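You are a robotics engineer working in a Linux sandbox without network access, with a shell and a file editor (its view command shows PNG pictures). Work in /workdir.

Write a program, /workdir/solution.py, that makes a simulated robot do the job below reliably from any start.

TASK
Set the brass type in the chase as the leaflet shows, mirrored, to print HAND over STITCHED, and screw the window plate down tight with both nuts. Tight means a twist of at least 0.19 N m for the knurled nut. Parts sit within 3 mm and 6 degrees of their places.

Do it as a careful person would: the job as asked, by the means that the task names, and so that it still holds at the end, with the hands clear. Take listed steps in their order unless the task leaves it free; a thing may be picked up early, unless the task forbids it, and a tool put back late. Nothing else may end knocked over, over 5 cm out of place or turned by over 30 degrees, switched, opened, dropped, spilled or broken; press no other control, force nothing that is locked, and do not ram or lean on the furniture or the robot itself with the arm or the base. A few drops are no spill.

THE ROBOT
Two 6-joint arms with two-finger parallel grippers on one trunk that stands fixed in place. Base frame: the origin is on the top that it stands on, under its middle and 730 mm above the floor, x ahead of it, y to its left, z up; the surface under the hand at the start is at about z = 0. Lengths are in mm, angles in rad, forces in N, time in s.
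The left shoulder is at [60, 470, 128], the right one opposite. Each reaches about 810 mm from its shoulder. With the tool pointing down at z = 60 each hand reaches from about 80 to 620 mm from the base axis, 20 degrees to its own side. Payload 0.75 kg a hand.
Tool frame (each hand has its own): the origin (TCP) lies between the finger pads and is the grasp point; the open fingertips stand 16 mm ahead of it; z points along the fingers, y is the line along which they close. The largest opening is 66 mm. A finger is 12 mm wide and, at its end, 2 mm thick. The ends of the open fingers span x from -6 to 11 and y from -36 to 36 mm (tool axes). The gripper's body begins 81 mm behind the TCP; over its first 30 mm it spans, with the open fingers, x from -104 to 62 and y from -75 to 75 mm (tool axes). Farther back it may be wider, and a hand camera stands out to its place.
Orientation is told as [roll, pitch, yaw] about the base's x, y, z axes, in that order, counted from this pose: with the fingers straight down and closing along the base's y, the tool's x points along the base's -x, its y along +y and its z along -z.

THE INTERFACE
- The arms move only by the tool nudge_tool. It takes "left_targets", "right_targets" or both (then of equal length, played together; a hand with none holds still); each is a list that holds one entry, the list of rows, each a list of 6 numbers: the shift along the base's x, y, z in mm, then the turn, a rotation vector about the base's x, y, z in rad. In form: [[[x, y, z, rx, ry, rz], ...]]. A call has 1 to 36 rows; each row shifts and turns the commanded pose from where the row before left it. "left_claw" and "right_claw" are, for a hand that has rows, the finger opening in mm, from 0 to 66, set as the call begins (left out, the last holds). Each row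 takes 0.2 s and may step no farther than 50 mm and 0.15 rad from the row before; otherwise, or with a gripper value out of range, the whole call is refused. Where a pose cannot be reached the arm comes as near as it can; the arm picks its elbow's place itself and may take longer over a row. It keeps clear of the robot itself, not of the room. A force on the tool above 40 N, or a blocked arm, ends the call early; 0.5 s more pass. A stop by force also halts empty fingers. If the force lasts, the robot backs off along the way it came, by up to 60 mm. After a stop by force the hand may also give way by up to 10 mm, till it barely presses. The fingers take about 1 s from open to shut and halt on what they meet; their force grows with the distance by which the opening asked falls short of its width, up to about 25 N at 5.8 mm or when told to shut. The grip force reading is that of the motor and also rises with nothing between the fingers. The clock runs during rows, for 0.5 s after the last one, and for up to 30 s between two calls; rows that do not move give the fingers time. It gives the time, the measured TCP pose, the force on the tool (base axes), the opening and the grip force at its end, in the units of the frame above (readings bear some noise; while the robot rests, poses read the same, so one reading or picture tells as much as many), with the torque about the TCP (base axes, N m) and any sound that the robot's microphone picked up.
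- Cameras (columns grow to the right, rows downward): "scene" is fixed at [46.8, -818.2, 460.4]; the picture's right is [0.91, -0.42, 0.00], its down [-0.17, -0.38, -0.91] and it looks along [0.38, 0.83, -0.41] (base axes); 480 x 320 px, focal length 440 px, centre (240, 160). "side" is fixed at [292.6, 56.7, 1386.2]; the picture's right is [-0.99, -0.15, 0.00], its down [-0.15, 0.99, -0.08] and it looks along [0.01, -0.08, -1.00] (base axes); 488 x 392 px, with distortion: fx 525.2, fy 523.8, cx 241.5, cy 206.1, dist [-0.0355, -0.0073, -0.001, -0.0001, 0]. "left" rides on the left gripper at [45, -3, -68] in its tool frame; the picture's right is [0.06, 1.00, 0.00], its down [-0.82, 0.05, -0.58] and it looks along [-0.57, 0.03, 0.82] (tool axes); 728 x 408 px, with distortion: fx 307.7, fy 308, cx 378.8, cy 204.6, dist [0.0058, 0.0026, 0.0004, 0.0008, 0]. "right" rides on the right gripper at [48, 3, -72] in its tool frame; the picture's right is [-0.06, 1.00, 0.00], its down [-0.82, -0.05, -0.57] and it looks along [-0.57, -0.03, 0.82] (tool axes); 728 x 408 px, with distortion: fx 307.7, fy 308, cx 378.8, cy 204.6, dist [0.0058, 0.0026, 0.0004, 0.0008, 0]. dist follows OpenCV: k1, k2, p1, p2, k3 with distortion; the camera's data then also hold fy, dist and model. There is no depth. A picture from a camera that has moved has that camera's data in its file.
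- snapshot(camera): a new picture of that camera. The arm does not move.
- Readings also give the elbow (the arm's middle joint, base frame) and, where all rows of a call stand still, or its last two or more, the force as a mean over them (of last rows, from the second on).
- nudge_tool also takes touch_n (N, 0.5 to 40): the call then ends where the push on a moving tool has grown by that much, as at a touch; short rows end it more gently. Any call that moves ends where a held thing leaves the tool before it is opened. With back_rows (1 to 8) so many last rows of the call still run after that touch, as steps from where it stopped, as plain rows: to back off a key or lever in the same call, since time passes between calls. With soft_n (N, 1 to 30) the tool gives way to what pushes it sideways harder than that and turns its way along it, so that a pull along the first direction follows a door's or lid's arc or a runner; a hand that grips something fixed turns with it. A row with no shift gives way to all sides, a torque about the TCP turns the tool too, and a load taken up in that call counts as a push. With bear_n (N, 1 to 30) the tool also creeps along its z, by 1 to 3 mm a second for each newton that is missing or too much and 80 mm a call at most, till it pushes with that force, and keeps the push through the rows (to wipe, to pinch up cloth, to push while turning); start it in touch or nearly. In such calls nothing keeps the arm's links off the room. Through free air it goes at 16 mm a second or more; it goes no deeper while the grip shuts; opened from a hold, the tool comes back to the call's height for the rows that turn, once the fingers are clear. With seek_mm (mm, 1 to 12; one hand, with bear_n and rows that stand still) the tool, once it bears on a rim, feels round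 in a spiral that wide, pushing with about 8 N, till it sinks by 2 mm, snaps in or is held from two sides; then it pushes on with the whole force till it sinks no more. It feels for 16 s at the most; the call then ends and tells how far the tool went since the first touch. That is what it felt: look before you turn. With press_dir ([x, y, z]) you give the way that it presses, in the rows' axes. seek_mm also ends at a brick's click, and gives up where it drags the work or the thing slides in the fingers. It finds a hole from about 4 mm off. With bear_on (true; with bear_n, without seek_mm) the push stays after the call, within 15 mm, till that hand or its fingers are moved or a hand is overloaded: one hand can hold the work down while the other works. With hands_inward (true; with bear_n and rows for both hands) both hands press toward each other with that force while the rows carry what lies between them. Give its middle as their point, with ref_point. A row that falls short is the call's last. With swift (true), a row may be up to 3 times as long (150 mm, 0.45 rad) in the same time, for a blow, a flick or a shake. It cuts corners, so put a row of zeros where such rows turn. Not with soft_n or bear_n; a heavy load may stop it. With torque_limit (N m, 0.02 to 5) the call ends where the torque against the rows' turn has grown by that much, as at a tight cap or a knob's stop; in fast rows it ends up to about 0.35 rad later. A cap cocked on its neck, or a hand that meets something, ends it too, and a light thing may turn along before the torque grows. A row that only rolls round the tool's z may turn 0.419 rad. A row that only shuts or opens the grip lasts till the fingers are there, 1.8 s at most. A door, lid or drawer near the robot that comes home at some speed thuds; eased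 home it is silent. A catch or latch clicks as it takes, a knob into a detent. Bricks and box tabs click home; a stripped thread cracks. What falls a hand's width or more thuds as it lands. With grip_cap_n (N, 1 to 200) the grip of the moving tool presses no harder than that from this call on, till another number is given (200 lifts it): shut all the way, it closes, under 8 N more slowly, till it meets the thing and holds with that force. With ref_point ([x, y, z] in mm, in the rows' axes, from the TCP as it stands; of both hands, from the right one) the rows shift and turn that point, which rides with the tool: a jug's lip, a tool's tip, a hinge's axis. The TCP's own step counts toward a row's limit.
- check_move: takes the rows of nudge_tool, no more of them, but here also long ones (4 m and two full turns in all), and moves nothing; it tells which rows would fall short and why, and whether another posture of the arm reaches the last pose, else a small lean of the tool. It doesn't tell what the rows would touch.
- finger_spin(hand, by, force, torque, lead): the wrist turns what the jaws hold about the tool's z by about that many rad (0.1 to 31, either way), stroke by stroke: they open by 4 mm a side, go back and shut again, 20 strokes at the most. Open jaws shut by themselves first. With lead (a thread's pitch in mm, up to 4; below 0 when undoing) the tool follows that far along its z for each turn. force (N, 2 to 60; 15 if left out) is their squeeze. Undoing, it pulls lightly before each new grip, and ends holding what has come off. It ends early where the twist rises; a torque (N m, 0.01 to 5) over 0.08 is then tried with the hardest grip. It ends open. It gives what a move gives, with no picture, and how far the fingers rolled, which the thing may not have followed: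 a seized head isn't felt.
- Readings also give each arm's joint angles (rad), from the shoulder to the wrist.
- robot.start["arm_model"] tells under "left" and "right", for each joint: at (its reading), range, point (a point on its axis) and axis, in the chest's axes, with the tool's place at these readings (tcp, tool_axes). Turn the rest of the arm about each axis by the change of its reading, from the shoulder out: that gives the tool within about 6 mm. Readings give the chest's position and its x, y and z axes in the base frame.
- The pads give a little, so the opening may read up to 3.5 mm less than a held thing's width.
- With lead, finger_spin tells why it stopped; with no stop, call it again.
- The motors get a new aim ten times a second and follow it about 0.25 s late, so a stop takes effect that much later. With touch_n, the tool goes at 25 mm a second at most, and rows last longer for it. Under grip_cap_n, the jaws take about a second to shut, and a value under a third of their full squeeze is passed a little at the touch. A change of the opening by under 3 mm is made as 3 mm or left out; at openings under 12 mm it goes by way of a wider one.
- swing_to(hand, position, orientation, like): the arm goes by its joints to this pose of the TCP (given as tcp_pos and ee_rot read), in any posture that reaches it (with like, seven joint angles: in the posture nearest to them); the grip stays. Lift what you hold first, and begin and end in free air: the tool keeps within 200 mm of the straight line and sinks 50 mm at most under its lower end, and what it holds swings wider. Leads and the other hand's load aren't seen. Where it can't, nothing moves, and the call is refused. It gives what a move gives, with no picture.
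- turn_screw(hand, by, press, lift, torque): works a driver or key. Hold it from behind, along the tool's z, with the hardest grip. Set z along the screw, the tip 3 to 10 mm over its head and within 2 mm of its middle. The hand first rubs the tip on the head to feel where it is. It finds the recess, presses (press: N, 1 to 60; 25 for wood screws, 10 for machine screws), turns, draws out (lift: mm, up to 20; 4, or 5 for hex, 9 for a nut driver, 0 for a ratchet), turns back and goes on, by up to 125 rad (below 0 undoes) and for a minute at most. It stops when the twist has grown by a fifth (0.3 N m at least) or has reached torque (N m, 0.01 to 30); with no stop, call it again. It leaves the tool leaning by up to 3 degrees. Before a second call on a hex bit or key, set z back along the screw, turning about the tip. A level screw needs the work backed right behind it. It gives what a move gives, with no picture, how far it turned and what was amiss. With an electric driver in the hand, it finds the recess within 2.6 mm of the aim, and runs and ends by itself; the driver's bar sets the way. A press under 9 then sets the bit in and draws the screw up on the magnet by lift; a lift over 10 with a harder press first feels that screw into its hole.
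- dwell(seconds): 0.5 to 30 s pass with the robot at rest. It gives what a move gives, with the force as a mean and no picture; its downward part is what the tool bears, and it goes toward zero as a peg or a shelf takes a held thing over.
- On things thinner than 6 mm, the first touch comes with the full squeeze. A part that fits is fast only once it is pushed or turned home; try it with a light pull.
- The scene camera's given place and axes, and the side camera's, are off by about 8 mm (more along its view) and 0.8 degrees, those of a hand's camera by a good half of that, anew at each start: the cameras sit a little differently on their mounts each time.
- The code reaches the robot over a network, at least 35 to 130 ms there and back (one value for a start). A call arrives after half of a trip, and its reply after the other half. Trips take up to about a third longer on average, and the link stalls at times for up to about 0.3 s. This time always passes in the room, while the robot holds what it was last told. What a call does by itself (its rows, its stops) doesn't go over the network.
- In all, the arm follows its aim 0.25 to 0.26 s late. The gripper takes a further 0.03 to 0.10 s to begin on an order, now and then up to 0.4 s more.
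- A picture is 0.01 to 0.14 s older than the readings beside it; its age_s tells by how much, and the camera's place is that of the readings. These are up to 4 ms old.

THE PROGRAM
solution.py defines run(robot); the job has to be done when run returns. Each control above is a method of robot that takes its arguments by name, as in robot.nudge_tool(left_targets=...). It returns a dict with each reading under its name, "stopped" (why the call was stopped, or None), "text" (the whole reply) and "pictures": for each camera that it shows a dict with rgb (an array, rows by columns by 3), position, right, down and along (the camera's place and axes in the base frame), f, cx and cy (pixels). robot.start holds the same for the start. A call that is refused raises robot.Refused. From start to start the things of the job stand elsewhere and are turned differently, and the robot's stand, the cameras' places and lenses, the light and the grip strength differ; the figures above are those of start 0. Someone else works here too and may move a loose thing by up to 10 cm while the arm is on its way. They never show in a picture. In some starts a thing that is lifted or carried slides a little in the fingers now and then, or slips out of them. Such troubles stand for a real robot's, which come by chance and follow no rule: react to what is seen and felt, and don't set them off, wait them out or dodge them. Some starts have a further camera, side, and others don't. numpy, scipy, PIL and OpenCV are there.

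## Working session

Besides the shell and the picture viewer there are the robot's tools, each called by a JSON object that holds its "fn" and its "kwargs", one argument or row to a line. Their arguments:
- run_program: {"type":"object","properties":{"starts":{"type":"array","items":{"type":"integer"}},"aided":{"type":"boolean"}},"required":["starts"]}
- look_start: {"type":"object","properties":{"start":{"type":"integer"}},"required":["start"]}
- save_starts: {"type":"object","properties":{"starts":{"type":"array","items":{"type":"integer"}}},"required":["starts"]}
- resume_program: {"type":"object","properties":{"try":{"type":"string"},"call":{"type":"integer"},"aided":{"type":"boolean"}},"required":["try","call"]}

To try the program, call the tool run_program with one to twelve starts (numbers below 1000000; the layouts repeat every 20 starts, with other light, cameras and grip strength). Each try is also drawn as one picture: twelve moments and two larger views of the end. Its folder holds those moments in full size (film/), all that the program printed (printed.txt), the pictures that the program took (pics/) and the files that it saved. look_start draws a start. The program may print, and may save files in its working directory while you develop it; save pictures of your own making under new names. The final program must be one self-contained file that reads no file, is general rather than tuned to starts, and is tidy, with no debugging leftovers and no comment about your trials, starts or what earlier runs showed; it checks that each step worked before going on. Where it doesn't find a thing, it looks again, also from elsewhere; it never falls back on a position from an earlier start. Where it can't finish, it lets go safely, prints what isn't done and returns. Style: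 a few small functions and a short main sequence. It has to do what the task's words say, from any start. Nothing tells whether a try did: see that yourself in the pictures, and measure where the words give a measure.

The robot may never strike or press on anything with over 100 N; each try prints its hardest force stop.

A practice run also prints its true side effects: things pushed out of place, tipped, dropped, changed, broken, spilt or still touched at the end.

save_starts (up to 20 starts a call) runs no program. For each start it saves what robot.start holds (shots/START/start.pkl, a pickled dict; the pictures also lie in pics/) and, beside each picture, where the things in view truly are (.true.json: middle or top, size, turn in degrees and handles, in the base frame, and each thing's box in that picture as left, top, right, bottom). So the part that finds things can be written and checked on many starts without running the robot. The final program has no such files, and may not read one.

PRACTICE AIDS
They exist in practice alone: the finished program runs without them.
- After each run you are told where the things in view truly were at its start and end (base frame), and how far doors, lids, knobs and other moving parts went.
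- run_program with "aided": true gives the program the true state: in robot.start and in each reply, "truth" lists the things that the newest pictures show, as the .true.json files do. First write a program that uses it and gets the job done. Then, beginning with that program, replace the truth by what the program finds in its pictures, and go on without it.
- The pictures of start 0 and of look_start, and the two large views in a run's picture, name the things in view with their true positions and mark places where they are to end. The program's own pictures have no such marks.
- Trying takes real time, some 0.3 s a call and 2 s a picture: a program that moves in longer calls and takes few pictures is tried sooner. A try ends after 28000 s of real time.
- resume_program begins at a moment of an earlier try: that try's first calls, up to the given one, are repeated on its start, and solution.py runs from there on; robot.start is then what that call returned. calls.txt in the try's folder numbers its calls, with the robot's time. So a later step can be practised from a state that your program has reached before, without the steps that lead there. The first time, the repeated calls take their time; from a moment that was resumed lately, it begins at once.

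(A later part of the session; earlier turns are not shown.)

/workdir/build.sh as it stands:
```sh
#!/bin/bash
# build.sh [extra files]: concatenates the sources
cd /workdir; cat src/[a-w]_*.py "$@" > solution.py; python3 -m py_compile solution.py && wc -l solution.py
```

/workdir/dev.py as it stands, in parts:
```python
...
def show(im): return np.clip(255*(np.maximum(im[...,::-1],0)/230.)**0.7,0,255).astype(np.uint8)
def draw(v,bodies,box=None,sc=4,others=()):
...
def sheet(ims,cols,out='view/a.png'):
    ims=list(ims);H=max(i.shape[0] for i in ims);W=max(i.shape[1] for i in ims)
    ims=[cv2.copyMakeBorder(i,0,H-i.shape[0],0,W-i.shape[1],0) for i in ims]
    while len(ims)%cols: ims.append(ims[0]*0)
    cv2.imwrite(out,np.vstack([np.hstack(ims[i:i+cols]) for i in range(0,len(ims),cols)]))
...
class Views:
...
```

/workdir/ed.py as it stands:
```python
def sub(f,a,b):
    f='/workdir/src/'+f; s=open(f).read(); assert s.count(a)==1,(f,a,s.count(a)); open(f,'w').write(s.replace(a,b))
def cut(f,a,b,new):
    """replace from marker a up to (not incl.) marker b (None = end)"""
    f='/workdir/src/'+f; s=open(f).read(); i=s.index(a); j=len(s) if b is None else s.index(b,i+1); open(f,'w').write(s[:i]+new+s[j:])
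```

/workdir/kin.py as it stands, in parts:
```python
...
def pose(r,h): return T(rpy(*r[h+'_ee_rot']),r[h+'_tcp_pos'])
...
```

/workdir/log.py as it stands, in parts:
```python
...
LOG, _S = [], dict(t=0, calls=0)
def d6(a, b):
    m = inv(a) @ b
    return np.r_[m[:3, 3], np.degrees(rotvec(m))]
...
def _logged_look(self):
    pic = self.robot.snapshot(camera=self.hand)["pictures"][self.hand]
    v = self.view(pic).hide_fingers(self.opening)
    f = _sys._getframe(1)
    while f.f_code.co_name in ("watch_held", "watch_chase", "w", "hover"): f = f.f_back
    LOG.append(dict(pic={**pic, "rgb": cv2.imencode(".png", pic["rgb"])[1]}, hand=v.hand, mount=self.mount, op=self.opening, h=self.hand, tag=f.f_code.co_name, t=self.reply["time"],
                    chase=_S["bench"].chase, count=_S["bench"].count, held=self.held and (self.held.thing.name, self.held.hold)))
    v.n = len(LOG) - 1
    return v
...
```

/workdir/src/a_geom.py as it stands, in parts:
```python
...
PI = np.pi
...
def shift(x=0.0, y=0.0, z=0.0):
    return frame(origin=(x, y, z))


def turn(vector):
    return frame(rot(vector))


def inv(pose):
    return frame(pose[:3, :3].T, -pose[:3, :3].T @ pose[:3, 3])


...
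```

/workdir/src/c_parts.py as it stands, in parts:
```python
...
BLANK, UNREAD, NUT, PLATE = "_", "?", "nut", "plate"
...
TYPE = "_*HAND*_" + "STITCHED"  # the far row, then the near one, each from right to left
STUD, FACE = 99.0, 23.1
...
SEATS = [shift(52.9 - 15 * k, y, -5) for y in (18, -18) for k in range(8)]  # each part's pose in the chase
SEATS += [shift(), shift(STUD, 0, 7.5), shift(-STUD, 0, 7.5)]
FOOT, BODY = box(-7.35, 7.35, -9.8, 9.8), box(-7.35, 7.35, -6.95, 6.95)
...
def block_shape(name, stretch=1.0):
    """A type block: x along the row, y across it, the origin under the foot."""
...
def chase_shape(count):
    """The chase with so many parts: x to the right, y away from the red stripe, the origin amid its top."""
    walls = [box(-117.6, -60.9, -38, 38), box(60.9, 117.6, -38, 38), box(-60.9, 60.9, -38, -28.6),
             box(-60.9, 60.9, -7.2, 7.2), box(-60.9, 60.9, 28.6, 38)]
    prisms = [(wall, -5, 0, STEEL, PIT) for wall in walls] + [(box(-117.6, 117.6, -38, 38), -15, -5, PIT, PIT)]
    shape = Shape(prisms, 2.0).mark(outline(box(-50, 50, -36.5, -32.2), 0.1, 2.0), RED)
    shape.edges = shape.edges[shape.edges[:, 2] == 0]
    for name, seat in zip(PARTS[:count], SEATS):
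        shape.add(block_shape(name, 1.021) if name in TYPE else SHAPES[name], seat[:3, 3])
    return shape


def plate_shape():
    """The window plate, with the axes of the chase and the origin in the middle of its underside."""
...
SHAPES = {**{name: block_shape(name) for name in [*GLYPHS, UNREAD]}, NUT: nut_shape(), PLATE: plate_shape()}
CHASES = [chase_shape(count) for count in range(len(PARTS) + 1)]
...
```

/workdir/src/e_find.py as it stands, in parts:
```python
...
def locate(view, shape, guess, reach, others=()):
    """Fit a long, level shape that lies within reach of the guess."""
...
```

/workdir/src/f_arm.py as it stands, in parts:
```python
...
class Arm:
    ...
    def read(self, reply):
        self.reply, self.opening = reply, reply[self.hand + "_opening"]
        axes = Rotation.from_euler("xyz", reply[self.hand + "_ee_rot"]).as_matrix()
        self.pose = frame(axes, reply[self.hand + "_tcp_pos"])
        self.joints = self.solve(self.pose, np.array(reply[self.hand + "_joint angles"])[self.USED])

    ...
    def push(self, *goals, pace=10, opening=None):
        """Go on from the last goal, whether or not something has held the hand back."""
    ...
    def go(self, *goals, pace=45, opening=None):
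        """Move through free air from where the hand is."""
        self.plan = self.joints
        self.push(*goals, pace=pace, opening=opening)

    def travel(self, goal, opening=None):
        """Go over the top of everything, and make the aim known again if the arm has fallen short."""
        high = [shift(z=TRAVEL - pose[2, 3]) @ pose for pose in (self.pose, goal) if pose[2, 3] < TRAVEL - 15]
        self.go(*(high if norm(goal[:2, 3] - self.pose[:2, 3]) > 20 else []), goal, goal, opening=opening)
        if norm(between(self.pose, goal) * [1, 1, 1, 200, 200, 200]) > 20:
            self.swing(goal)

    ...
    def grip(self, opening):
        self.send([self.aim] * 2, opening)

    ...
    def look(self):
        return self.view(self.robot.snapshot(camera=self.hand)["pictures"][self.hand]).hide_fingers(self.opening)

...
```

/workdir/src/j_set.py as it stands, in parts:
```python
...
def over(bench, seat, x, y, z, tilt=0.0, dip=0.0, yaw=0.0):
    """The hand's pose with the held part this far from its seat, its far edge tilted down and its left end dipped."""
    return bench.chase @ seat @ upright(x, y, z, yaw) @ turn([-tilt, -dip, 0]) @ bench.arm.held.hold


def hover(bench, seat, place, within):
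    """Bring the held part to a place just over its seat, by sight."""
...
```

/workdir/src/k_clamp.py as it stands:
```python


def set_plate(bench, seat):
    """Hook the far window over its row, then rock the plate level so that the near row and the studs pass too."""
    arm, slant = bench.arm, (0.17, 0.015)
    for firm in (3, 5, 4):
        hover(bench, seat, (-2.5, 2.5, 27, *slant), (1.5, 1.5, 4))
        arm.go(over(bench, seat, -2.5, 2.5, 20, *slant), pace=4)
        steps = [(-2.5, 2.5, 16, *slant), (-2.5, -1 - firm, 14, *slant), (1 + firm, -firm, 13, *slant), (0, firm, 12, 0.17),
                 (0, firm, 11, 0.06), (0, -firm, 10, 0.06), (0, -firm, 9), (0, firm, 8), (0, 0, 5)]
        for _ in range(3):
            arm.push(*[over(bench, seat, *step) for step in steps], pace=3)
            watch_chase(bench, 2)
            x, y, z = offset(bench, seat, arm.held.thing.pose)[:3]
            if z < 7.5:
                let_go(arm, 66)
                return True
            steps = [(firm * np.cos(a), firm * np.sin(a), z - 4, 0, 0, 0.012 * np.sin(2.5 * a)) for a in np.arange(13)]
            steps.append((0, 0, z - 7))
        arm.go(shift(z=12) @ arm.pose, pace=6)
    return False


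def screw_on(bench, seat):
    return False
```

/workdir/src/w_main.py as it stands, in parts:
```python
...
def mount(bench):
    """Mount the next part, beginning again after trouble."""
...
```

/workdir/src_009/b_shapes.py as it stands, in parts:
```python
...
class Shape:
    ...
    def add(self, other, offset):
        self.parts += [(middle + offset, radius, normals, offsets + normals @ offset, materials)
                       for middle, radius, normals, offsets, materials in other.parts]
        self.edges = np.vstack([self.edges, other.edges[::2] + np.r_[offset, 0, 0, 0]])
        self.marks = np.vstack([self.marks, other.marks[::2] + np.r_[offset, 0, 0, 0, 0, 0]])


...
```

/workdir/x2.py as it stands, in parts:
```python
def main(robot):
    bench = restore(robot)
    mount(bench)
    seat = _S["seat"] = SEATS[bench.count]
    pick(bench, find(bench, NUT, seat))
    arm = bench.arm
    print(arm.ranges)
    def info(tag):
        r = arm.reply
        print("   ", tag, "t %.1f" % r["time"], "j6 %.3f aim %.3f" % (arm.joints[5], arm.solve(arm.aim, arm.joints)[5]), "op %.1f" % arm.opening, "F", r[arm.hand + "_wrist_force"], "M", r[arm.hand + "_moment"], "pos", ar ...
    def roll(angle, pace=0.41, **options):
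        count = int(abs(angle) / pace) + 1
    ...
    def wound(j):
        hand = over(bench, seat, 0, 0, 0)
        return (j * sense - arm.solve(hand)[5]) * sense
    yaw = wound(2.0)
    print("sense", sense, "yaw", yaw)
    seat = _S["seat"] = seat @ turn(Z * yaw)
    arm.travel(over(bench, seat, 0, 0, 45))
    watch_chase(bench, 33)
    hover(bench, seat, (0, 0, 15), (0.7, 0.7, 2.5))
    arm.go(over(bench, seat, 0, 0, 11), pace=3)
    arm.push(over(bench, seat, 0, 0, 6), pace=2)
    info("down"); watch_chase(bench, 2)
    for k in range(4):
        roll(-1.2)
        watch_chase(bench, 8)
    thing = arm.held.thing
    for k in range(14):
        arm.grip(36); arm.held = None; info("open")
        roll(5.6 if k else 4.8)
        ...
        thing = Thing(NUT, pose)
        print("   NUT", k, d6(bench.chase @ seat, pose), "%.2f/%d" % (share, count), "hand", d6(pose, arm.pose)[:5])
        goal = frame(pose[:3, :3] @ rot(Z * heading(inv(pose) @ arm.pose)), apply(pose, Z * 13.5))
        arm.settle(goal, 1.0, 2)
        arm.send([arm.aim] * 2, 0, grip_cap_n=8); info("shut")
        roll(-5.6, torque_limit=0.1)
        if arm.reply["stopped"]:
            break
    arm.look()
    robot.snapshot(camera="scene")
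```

View /workdir/view/a.png

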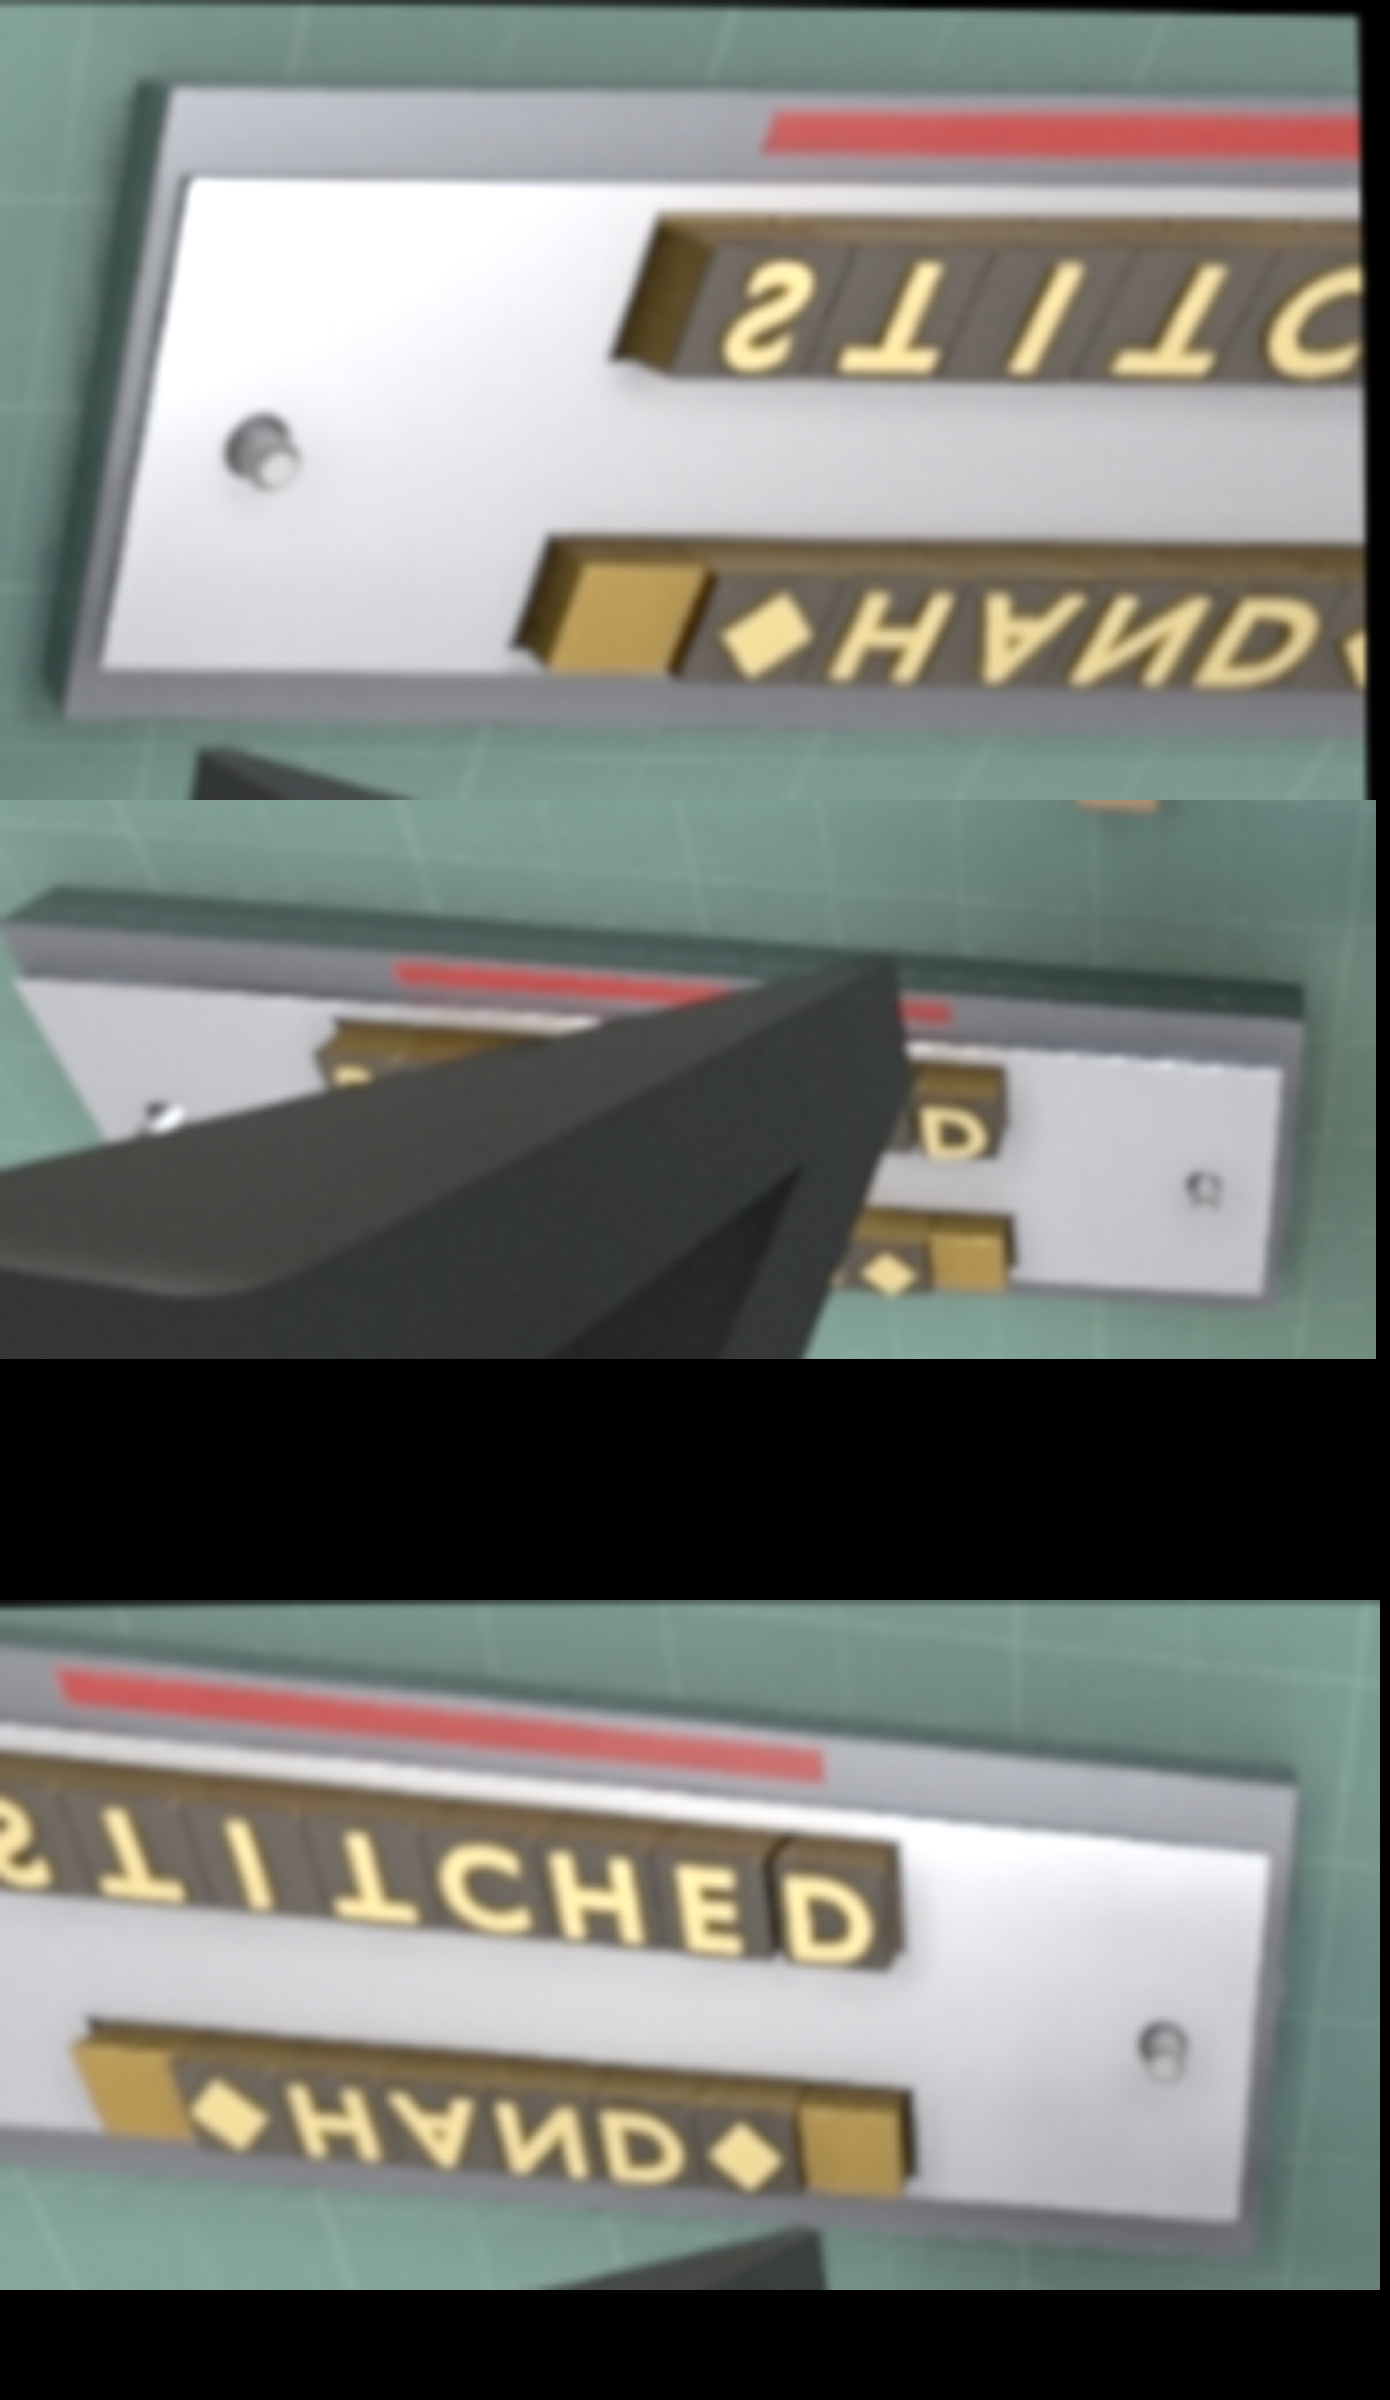

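View /workdir/runs/013_start3/film.png

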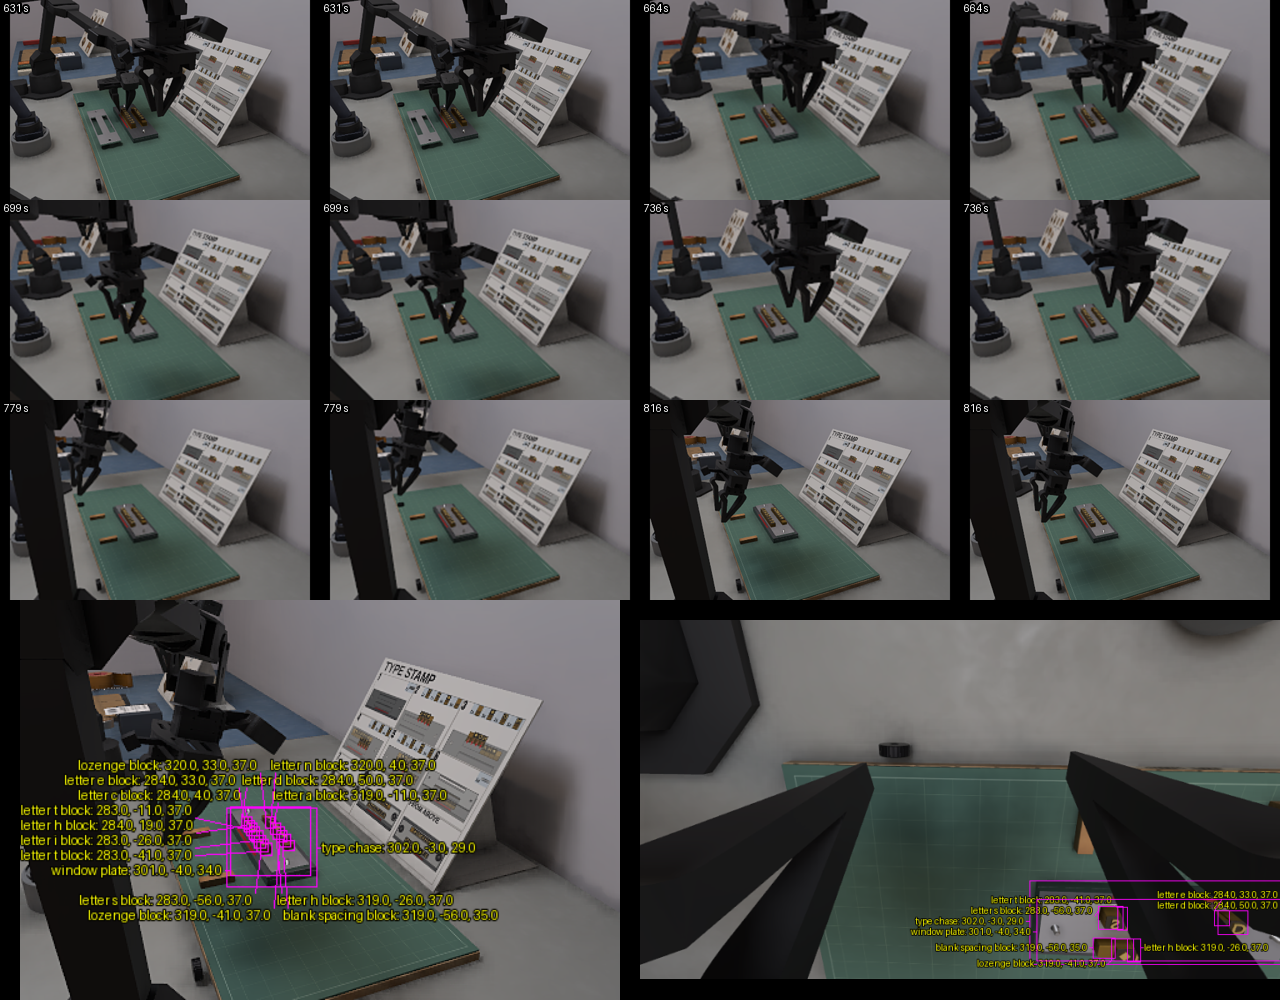

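```bash
cd /workdir && ls runs/013_start3/pics | head -8; grep -l "plate\|nut" runs/013_start3/pics/*.json runs/012_start3/pics/*.json shots/*/pics/*.true.json 2>/dev/null | head; cat shots/3/pics/*scene.true.json | head -c 900
```

```text
573_left.json
573_left.png
577_left.json
577_left.png
579_left.json
579_left.png
581_left.json
581_left.png
{"time_s": 0.0, "things": [{"name": "type chase", "centre": [302.0, -2.0, 29.0], "size": [235.0, 76.0, 28.0], "yaw": -90.0, "tilt": 0, "foot_top_z": [15.0, 43.0], "box": [164, 166, 237, 229]}, {"name": "letter a block", "centre": [299.0, 296.0, 27.0], "size": [15.0, 20.0, 23.0], "yaw": 116.0, "tilt": 0, "foot_top_z": [15.0, 38.0], "box": [156, 139, 165, 150]}, {"name": "letter c block", "centre": [242.0, 278.0, 27.0], "size": [15.0, 20.0, 23.0], "yaw": -12.0, "tilt": 0, "foot_top_z": [15.0, 38.0], "box": [136, 145, 143, 156]}, {"name": "letter d block", "centre": [426.0, 1.0, 27.0], "size": [15.0, 20.0, 23.0], "yaw": -55.0, "tilt": 0, "foot_top_z": [15.0, 38.0], "box": [247, 174, 258, 188]}, {"name": "letter d block", "centre": [387.0, 212.0, 27.0], "size": [15.0, 20.0, 23.0], "yaw": -133.0, "tilt": 0, "foot_top_z": [15.0, 38.0], "box": [198, 145, 208, 156]}, {"name": "letter e block", "
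```

```bash
cd /workdir && python3 - <<'EOF'
from ed import *
sub('c_parts.py','''        shape.add(block_shape(name, 1.021) if name in TYPE else SHAPES[name], seat[:3, 3])
    return shape''','''        shape.add(block_shape(name, 1.021) if name in TYPE else SHAPES[name], seat[:3, 3])
    if count >= len(TYPE):  # only what shows both with the plate and without it
        shape.edges = shape.edges[(abs(shape.edges[:, :2]) > (117, 37)).any(1)]
        shape.marks = shape.marks[abs(shape.marks[:, 0]) < 70]
    return shape''')
sub('c_parts.py',"SEATS += [shift(), shift(STUD, 0, 7.5), shift(-STUD, 0, 7.5)]","SEATS += [shift(z=2.5), shift(STUD, 0, 10), shift(-STUD, 0, 10)]")
sub('k_clamp.py','''        hover(bench, seat, (-2.5, 2.5, 27, *slant), (1.5, 1.5, 4))
        arm.go(over(bench, seat, -2.5, 2.5, 20, *slant), pace=4)
        steps = [(-2.5, 2.5, 16, *slant), (-2.5, -1 - firm, 14, *slant), (1 + firm, -firm, 13, *slant), (0, firm, 12, 0.17),
                 (0, firm, 11, 0.06), (0, -firm, 10, 0.06), (0, -firm, 9), (0, firm, 8), (0, 0, 5)]''','''        hover(bench, seat, (-2.5, 2.5, 24, *slant), (1.5, 1.5, 4))
        arm.go(over(bench, seat, -2.5, 2.5, 17.5, *slant), pace=4)
        steps = [(-2.5, 2.5, 13.5, *slant), (-2.5, -1 - firm, 11.5, *slant), (1 + firm, -firm, 10.5, *slant), (0, firm, 9.5, 0.17),
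                 (0, firm, 8.5, 0.06), (0, -firm, 7.5, 0.06), (0, -firm, 6), (0, firm, 4), (0, 0, -1)]''')
sub('k_clamp.py','if z < 7.5','if z < 5')
s=open('x2.py').read()
s=s.replace('''    mount(bench)
''','''    def truth(tag):
        t = robot.snapshot(camera="scene").get("truth")
        t = t["things"] if isinstance(t, dict) else t
        print(tag, [{k: v for k, v in x.items() if k != "box"} for x in t if "plate" in x["name"] or "nut" in x["name"] or " d " in x["name"]])
    mount(bench)
    truth("plate")
    arm = bench.arm
    for x in (80, -80):
        top = bench.chase @ shift(x, 0, 5.5 + 16)
        top = top @ turn(Z * PI) if top[:3, 0] @ arm.pose[:3, 0] < 0 else top
        arm.travel(top @ shift(z=30), 20)
        arm.go(top @ shift(z=5), pace=10)
        arm.push(top @ shift(z=-10), pace=3)
        print(arm.reply[arm.hand + "_wrist_force"], d6(top, arm.pose))
        arm.go(top @ shift(z=60), pace=20)
        truth("pressed")
''').replace('(0, 0, 15), (0.7','(0, 0, 12.5), (0.7').replace('0, 0, 11), pace=3','0, 0, 8.5), pace=3').replace('0, 0, 6), pace=2','0, 0, 3.5), pace=2').replace('''    arm.look()
    robot.snapshot(camera="scene")''','''    arm.look()
    truth("end")''')
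open('x2.py','w').write(s)
EOF
cat > z1.py <<'EOF'
from dev import *
for run,idx in (('013',range(5,11)),('012',range(5,19))):
  V=Views(run)
  for i in idx:
    v=V[i]; c=v.l['chase']; held=[(SHAPES[PLATE],v.hand@inv(v.l['held'][1]))] if v.l['held'] else []
    r=locate(v,CHASES[16],c,12,held); print(i,d6(c,r[0]),'%.2f %d'%r[1:])
EOF
python3 z1.py; ./build.sh log.py res.py x2.py
```

```text
5 [-2.35  3.04  8.94 -0.54 -0.3  -0.03] 0.93 312
6 [ 0.92  1.38  3.34  0.2  -0.62 -0.04] 0.87 293
7 [-0.23 -0.72 -1.19 -0.14 -0.03 -0.07] 0.89 338
8 [-1.62  1.12 -1.51  0.16  0.08  0.4 ] 0.86 353
9 [ 2.3  -3.96  0.01  0.03 -0.9  -0.63] 0.74 368
10 [-8.28 12.48 -1.    4.3   3.84 -1.96] 1.00 421
5 [-2.27  3.17  8.8  -0.5  -0.43  0.  ] 0.80 310
6 [ 0.49  1.59  3.96  0.26 -0.62 -0.01] 0.82 275
7 [ 0.38 -0.3  -0.15  0.03  0.06 -0.  ] 0.85 280
8 [ 0.51 -0.54 -0.4  -0.35 -0.43 -0.12] 0.89 331
9 [-0.47  0.89 -0.8  -0.19 -0.28  0.14] 0.80 271
10 [-0.34 -0.08 -1.07  0.34 -0.35 -0.02] 0.80 269
11 [ 0.61  0.18  0.14  0.13 -0.2   0.05] 0.76 292
12 [-0.06  0.09 -0.37 -0.18 -0.06  0.03] 0.78 285
13 [-0.6   0.13 -0.97  0.38  0.46  0.15] 0.78 299
14 [-0.6  -0.28  0.36  0.04  0.39  0.04] 0.85 324
15 [-0.01 -0.17 -0.71  0.07  0.18  0.08] 0.88 337
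16 [-0.42  0.16 -0.19 -0.32 -0.05 -0.06] 0.86 355
17 [ 0.04  0.31 -0.08  0.09 -0.07  0.03] 0.87 358
18 [ 0.02 -0.27 -0.23 -0.02  0.01  0.02] 0.88 361
1549 solution.py
```

{"fn": "resume_program", "kwargs": {
  "try": "011_start3",
  "call": 519,
  "aided": true
}}

```text
start 3: the program ran to its end; ended at 704 s after 89 calls; force stops 0; side effects: stamp nut is still touched; picture: runs/014_start3/film.png
truly, at the start (base frame, mm): type chase middle [302.0, -2.0, 29.0], turned -90.0 degrees; letter a block middle [299.0, 296.0, 27.0], turned 116.0 degrees; letter c block middle [242.0, 278.0, 27.0], turned -12.0 degrees; letter d block middle [426.0, 1.0, 27.0], turned -55.0 degrees; letter d block middle [387.0, 212.0, 27.0], turned -133.0 degrees; letter e block middle [366.0, 253.0, 27.0], turned -3.0 degrees; letter h block middle [386.0, 319.0, 27.0], turned -171.0 degrees; letter h block middle [428.0, 80.0, 27.0], turned -45.0 degrees; letter i block middle [433.0, 123.0, 27.0], turned -24.0 degrees; letter n block middle [412.0, -208.0, 27.0], turned -90.0 degrees; letter s block middle [244.0, -184.0, 27.0], turned -154.0 degrees; letter t block middle [284.0, -278.0, 27.0], turned 159.0 degrees; letter t block middle [432.0, -313.0, 27.0], turned 18.0 degrees; blank spacing block middle [376.0, -15.0, 25.0], turned 118.0 degrees; blank spacing block middle [425.0, -124.0, 25.0], turned 63.0 degrees; lozenge block middle [383.0, -305.0, 27.0], turned -128.0 degrees
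truly, at the end (base frame, mm): type chase middle [302.0, -3.0, 29.0], turned -90.0 degrees; letter a block middle [319.0, -12.0, 37.0], turned -90.0 degrees; letter c block middle [284.0, 4.0, 37.0], turned -90.0 degrees; letter d block middle [320.0, 18.0, 37.0], turned -90.0 degrees; letter d block middle [284.0, 49.0, 37.0], turned -90.0 degrees; letter e block middle [284.0, 33.0, 37.0], turned -90.0 degrees; letter h block middle [284.0, 18.0, 37.0], turned 90.0 degrees; letter h block middle [319.0, -27.0, 37.0], turned -90.0 degrees; letter i block middle [283.0, -26.0, 37.0], turned -90.0 degrees; letter n block middle [320.0, 3.0, 37.0], turned -90.0 degrees; letter s block middle [283.0, -56.0, 37.0], turned 90.0 degrees; letter t block middle [283.0, -41.0, 37.0], turned -90.0 degrees; letter t block middle [283.0, -11.0, 37.0], turned -90.0 degrees; blank spacing block middle [320.0, 48.0, 35.0], turned 90.0 degrees; blank spacing block middle [319.0, -56.0, 35.0], turned -90.0 degrees; lozenge block middle [320.0, 33.0, 37.0], turned 90.0 degrees
 1.8  0.8 -1.  -0.1] q 0.49 0.90/371 C [297.   -3.5  34.4 -91.8] F [ 5 -8 -1]
    v8 None q 0.00 0.79/392 C [293.2  -5.5  35.  -92.4] F [ 0  0 -3]
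   IN PLACE True [ 0.5 -0.3  0.7 -0.4  0.8 -0.1] q 0.69/209
plate [{'name': 'letter d block', 'centre': [320.0, 18.0, 37.0], 'size': [15.0, 20.0, 23.0], 'yaw': -90.0, 'tilt': 0, 'foot_top_z': [25.0, 48.0]}, {'name': 'letter d block', 'centre': [284.0, 50.0, 37.0], 'size': [15.0, 20.0, 23.0], 'yaw': -90.0, 'tilt': 0, 'foot_top_z': [25.0, 48.0]}]
[-0.2, -0.4, -0.7] [-0.2 -0.9  0.8  0.4 -0.7 -0.1]
pressed [{'name': 'letter d block', 'centre': [320.0, 18.0, 37.0], 'size': [15.0, 20.0, 23.0], 'yaw': -90.0, 'tilt': 0, 'foot_top_z': [25.0, 48.0]}, {'name': 'letter d block', 'centre': [284.0, 50.0, 37.0], 'size': [15.0, 20.0, 23.0], 'yaw': -90.0, 'tilt': 0, 'foot_top_z': [25.0, 48.0]}]
[-5.7, 11.1, 28.5] [ 1.9  2.1  4.3  0.5 -0.6  0.3]
pressed [{'name': 'letter d block', 'centre': [320.0, 18.0, 37.0], 'size': [15.0, 20.0, 23.0], 'yaw': -90.0, 'tilt': 0, 'foot_top_z': [25.0, 48.0]}, {'name': 'letter d block', 'centre': [284.0, 49.0, 37.0], 'size': [15.0, 20.0, 23.0], 'yaw': -90.0, 'tilt': 0, 'foot_top_z': [25.0, 48.0]}]
  sight v9 nut [149 207  15  61] 1.00 -> nut [160 206  20   4] 1.00
  sight v10 nut [160 206  20   4] 1.00 -> nut [157 204  21   0] 1.00
  pick left cost 3.17 direct 0 lean None op 40 hold [   1.5    0.1   14.8  -15.7    0.  -179.3]
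   held v14 op 24.3 off [-2.   0.4  0.1 -1.   0.2  0.2]
[[-3.1  3.1]
 [-1.8  1.2]
 [ 0.   3.1]
 [-3.1  3.1]
 [-1.8  2.2]
 [-3.1  3.1]]
sense 1.0 yaw -0.7418054996283754
Traceback (most recent call last):
  File "solution.py", line 1457, in run
    try: globals().get("main", _run)(robot)
         ~~~~~~~~~~~~~~~~~~~~~~~~~~~^^^^^^^
  File "solution.py", line 1525, in main
    arm.travel(over(bench, seat, 0, 0, 45))
    ~~~~~~~~~~^^^^^^^^^^^^^^^^^^^^^^^^^^^^^
  File "solution.py", line 713, in travel
    self.swing(goal)
    ~~~~~~~~~~^^^^^^
  File "solution.py", line 748, in swing
    self.read(self.robot.swing_to(hand=self.hand, position=goal[:3, 3].tolist(), orientation=angles, like=like))
              ~~~~~~~~~~~~~~~~~~~^^^^^^^^^^^^^^^^^^^^^^^^^^^^^^^^^^^^^^^^^^^^^^^^^^^^^^^^^^^^^^^^^^^^^^^^^^^^^^
Refused: it found no way there; nothing moved
END t=704 calls 38 views 15 real 129 cpu 9
```

```bash
cd /workdir && python3 - <<'EOF'
s=open('log.py').read()
s=s.replace('''    pic = self.robot.snapshot(camera=self.hand)["pictures"][self.hand]
''','''    reply = self.robot.snapshot(camera=self.hand)
    pic, t = reply["pictures"][self.hand], reply.get("truth") or []
    t = t["things"] if isinstance(t, dict) else t
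    if _S["bench"].count >= 16 and _S.get("truth"):
        for x in t:
            if "plate" in x["name"] or "nut" in x["name"]: print("        TRUE", *[v for k, v in x.items() if k != "box"])
''').replace('count=_S["bench"].count,','count=_S["bench"].count, truth=t,')
open('log.py','w').write(s)
s=open('x2.py').read()
i=s.index('    def truth'); j=s.index('    seat = _S')
s=s[:i]+'    mount(bench)\n    _S["truth"] = 1\n'+s[j:]
s=s.replace('SEATS[bench.count]','SEATS[18]').replace('''    truth("end")''','''    arm.grip(40); arm.go(shift(z=60) @ arm.pose); arm.look()''')
open('x2.py','w').write(s)
EOF
./build.sh log.py res.py x2.py
```

```text
1540 solution.py
```

{"fn": "resume_program", "kwargs": {
  "try": "011_start3",
  "call": 519,
  "aided": true
}}

```text
start 3: the program ran to its end; ended at 697 s after 56 calls; force stops 0; side effects: stamp nut is still touched; picture: runs/015_start3/film.png
truly, at the start (base frame, mm): type chase middle [302.0, -2.0, 29.0], turned -90.0 degrees; letter a block middle [299.0, 296.0, 27.0], turned 116.0 degrees; letter c block middle [242.0, 278.0, 27.0], turned -12.0 degrees; letter d block middle [426.0, 1.0, 27.0], turned -55.0 degrees; letter d block middle [387.0, 212.0, 27.0], turned -133.0 degrees; letter e block middle [366.0, 253.0, 27.0], turned -3.0 degrees; letter h block middle [386.0, 319.0, 27.0], turned -171.0 degrees; letter h block middle [428.0, 80.0, 27.0], turned -45.0 degrees; letter i block middle [433.0, 123.0, 27.0], turned -24.0 degrees; letter n block middle [412.0, -208.0, 27.0], turned -90.0 degrees; letter s block middle [244.0, -184.0, 27.0], turned -154.0 degrees; letter t block middle [284.0, -278.0, 27.0], turned 159.0 degrees; letter t block middle [432.0, -313.0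, 27.0], turned 18.0 degrees; blank spacing block middle [376.0, -15.0, 25.0], turned 118.0 degrees; blank spacing block middle [425.0, -124.0, 25.0], turned 63.0 degrees; lozenge block middle [383.0, -305.0, 27.0], turned -128.0 degrees
truly, at the end (base frame, mm): type chase middle [302.0, -3.0, 29.0], turned -90.0 degrees; letter a block middle [320.0, -12.0, 37.0], turned -90.0 degrees; letter c block middle [284.0, 4.0, 37.0], turned -90.0 degrees; letter d block middle [284.0, 50.0, 37.0], turned -91.0 degrees; letter e block middle [284.0, 33.0, 37.0], turned -91.0 degrees; letter h block middle [284.0, 19.0, 37.0], turned 89.0 degrees; letter h block middle [319.0, -26.0, 37.0], turned -90.0 degrees; letter i block middle [283.0, -26.0, 37.0], turned -90.0 degrees; letter n block middle [320.0, 3.0, 37.0], turned -90.0 degrees; letter s block middle [283.0, -56.0, 37.0], turned 90.0 degrees; letter t block middle [283.0, -41.0, 37.0], turned -90.0 degrees; letter t block middle [284.0, -11.0, 37.0], turned -90.0 degrees; blank spacing block middle [320.0, 48.0, 35.0], turned 89.0 degrees; blank spacing block middle [319.0, -56.0, 35.0], turned -90.0 degrees; lozenge block middle [320.0, 33.0, 37.0], turned 89.0 degrees; lozenge block middle [319.0, -41.0, 37.0], turned -90.0 degrees
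restored 16 left ['_ [ 401 -143   31   62] 0.87', 'nut [149 207  15  61] 1.00', 'plate [201   3  36  86] 0.87']
== plate 16  t=634 view 0 real 4 cpu 1
  sight v0 plate [201   3  36  86] 0.87 -> plate [191   0  36  88] 0.83
  pick left cost 0.01 direct 1 lean None op 66 hold [ 3.5 -0.  13.5  0.  -0.   0. ]
   held v3 op 57.3 off [-3.   0.5  1.  -3.3  0.1  0.1]
    v4 [-1.1 -2.7 32.3 -3.3  1.3  0.5] q 0.45 0.81/262 C [295.1  -5.1  34.7 -92.3] F [1 0 0]
    v5 [-1.2  1.1 21.4 -9.7 -0.5  0.1] q 0.55 0.86/290 C [296.6  -5.2  37.8 -92.1] F [-1  0 -4]
    v6 [-2.4  0.8  1.  -0.3 -1.1 -0.1] q 0.74 0.51/212 C [297.2  -6.5  35.2 -91.8] F [ 1 -1 14]
    v7 None q 0.00 0.81/403 C [293.   -5.2  35.4 -92.5] F [ 0  0 -2]
   IN PLACE True [ 1.1  0.4  0.6 -0.4  0.3 -0.3] q 0.66/198
  sight v8 nut [149 207  15  61] 1.00 -> nut [ 161  204   25 -177] 0.99
  sight v9 nut [ 161  204   25 -177] 0.99 -> nut [153 212  17   1] 0.91
  sight v10 nut [153 212  17   1] 0.91 -> nut [157 205  20   2] 0.99
  pick left cost 0.03 direct 1 lean None op 40 hold [ 0.5  0.  13.5  0.  -0.  -0. ]
   held v15 op 23.8 off [ 0.4  2.4 -0.5 -0.1  0.7 -0. ]
[[-3.1  3.1]
 [-1.8  1.2]
 [ 0.   3.1]
 [-3.1  3.1]
 [-1.8  2.2]
 [-3.1  3.1]]
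sense 1.0 yaw 2.6382897348251104
Traceback (most recent call last):
  File "solution.py", line 1462, in run
    try: globals().get("main", _run)(robot)
         ~~~~~~~~~~~~~~~~~~~~~~~~~~~^^^^^^^
  File "solution.py", line 1517, in main
    watch_chase(bench, 33)
    ~~~~~~~~~~~^^^^^^^^^^^
  File "solution.py", line 1434, in w
    r = f(*a, **k)
  File "solution.py", line 1254, in watch_chase
    raise ChaseLost("the chase is not where it was")
<run_path>.ChaseLost: the chase is not where it was
END t=697 calls 33 views 17 real 120 cpu 7
```

```bash
cd /workdir && cut -c1-220 runs/015_start3/printed.txt | head -150
```

```text
restored 16 left ['_ [ 401 -143   31   62] 0.87', 'nut [149 207  15  61] 1.00', 'plate [201   3  36  86] 0.87']
== plate 16  t=634 view 0 real 4 cpu 1
  sight v0 plate [201   3  36  86] 0.87 -> plate [191   0  36  88] 0.83
  pick left cost 0.01 direct 1 lean None op 66 hold [ 3.5 -0.  13.5  0.  -0.   0. ]
   held v3 op 57.3 off [-3.   0.5  1.  -3.3  0.1  0.1]
    v4 [-1.1 -2.7 32.3 -3.3  1.3  0.5] q 0.45 0.81/262 C [295.1  -5.1  34.7 -92.3] F [1 0 0]
    v5 [-1.2  1.1 21.4 -9.7 -0.5  0.1] q 0.55 0.86/290 C [296.6  -5.2  37.8 -92.1] F [-1  0 -4]
    v6 [-2.4  0.8  1.  -0.3 -1.1 -0.1] q 0.74 0.51/212 C [297.2  -6.5  35.2 -91.8] F [ 1 -1 14]
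    v7 None q 0.00 0.81/403 C [293.   -5.2  35.4 -92.5] F [ 0  0 -2]
   IN PLACE True [ 1.1  0.4  0.6 -0.4  0.3 -0.3] q 0.66/198
  sight v8 nut [149 207  15  61] 1.00 -> nut [ 161  204   25 -177] 0.99
  sight v9 nut [ 161  204   25 -177] 0.99 -> nut [153 212  17   1] 0.91
  sight v10 nut [153 212  17   1] 0.91 -> nut [157 205  20   2] 0.99
  pick left cost 0.03 direct 1 lean None op 40 hold [ 0.5  0.  13.5  0.  -0.  -0. ]
   held v15 op 23.8 off [ 0.4  2.4 -0.5 -0.1  0.7 -0. ]
[[-3.1  3.1]
 [-1.8  1.2]
 [ 0.   3.1]
 [-3.1  3.1]
 [-1.8  2.2]
 [-3.1  3.1]]
sense 1.0 yaw 2.6382897348251104
Traceback (most recent call last):
  File "solution.py", line 1462, in run
    try: globals().get("main", _run)(robot)
         ~~~~~~~~~~~~~~~~~~~~~~~~~~~^^^^^^^
  File "solution.py", line 1517, in main
    watch_chase(bench, 33)
    ~~~~~~~~~~~^^^^^^^^^^^
  File "solution.py", line 1434, in w
    r = f(*a, **k)
  File "solution.py", line 1254, in watch_chase
    raise ChaseLost("the chase is not where it was")
<run_path>.ChaseLost: the chase is not where it was
END t=697 calls 33 views 17 real 120 cpu 7
```

```bash
cd /workdir && cat > z1.py <<'EOF'
from dev import *
V=Views('015')
ims=[]
for i in (6,9,14,15,16):
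    v=V[i]; c=v.l['chase']; held=[(SHAPES[v.l['held'][0]],v.hand@inv(v.l['held'][1]))] if v.l['held'] else []
    print(i,[x for x in v.l['truth'] if 'plate' in x['name'] or 'nut' in x['name']])
    r=locate(v,CHASES[17],c,33,held); print(i,d6(c,r[0]),'%.2f %d'%r[1:])
    ims.append(draw(v,[(CHASES[17],r[0])]+held,(0,0,728,408),1))
ims.append(show(v.rgb))
sheet(ims,2)
EOF
python3 z1.py
```

```text
6 []
6 [-2.13  0.81 -3.03  0.43  0.61  0.34] 0.88 359
9 []
9 [  1.35  -0.99 -19.13  -0.12   1.89   1.28] 0.82 322
14 []
14 [ 33.5  -31.34 -14.76  -0.04   0.17  -2.45] 0.00 0
15 []
15 [0. 0. 0. 0. 0. 0.] 0.00 0
16 []
16 [-29.48   0.23  20.69   6.31  -2.01  -0.07] 0.39 60
```

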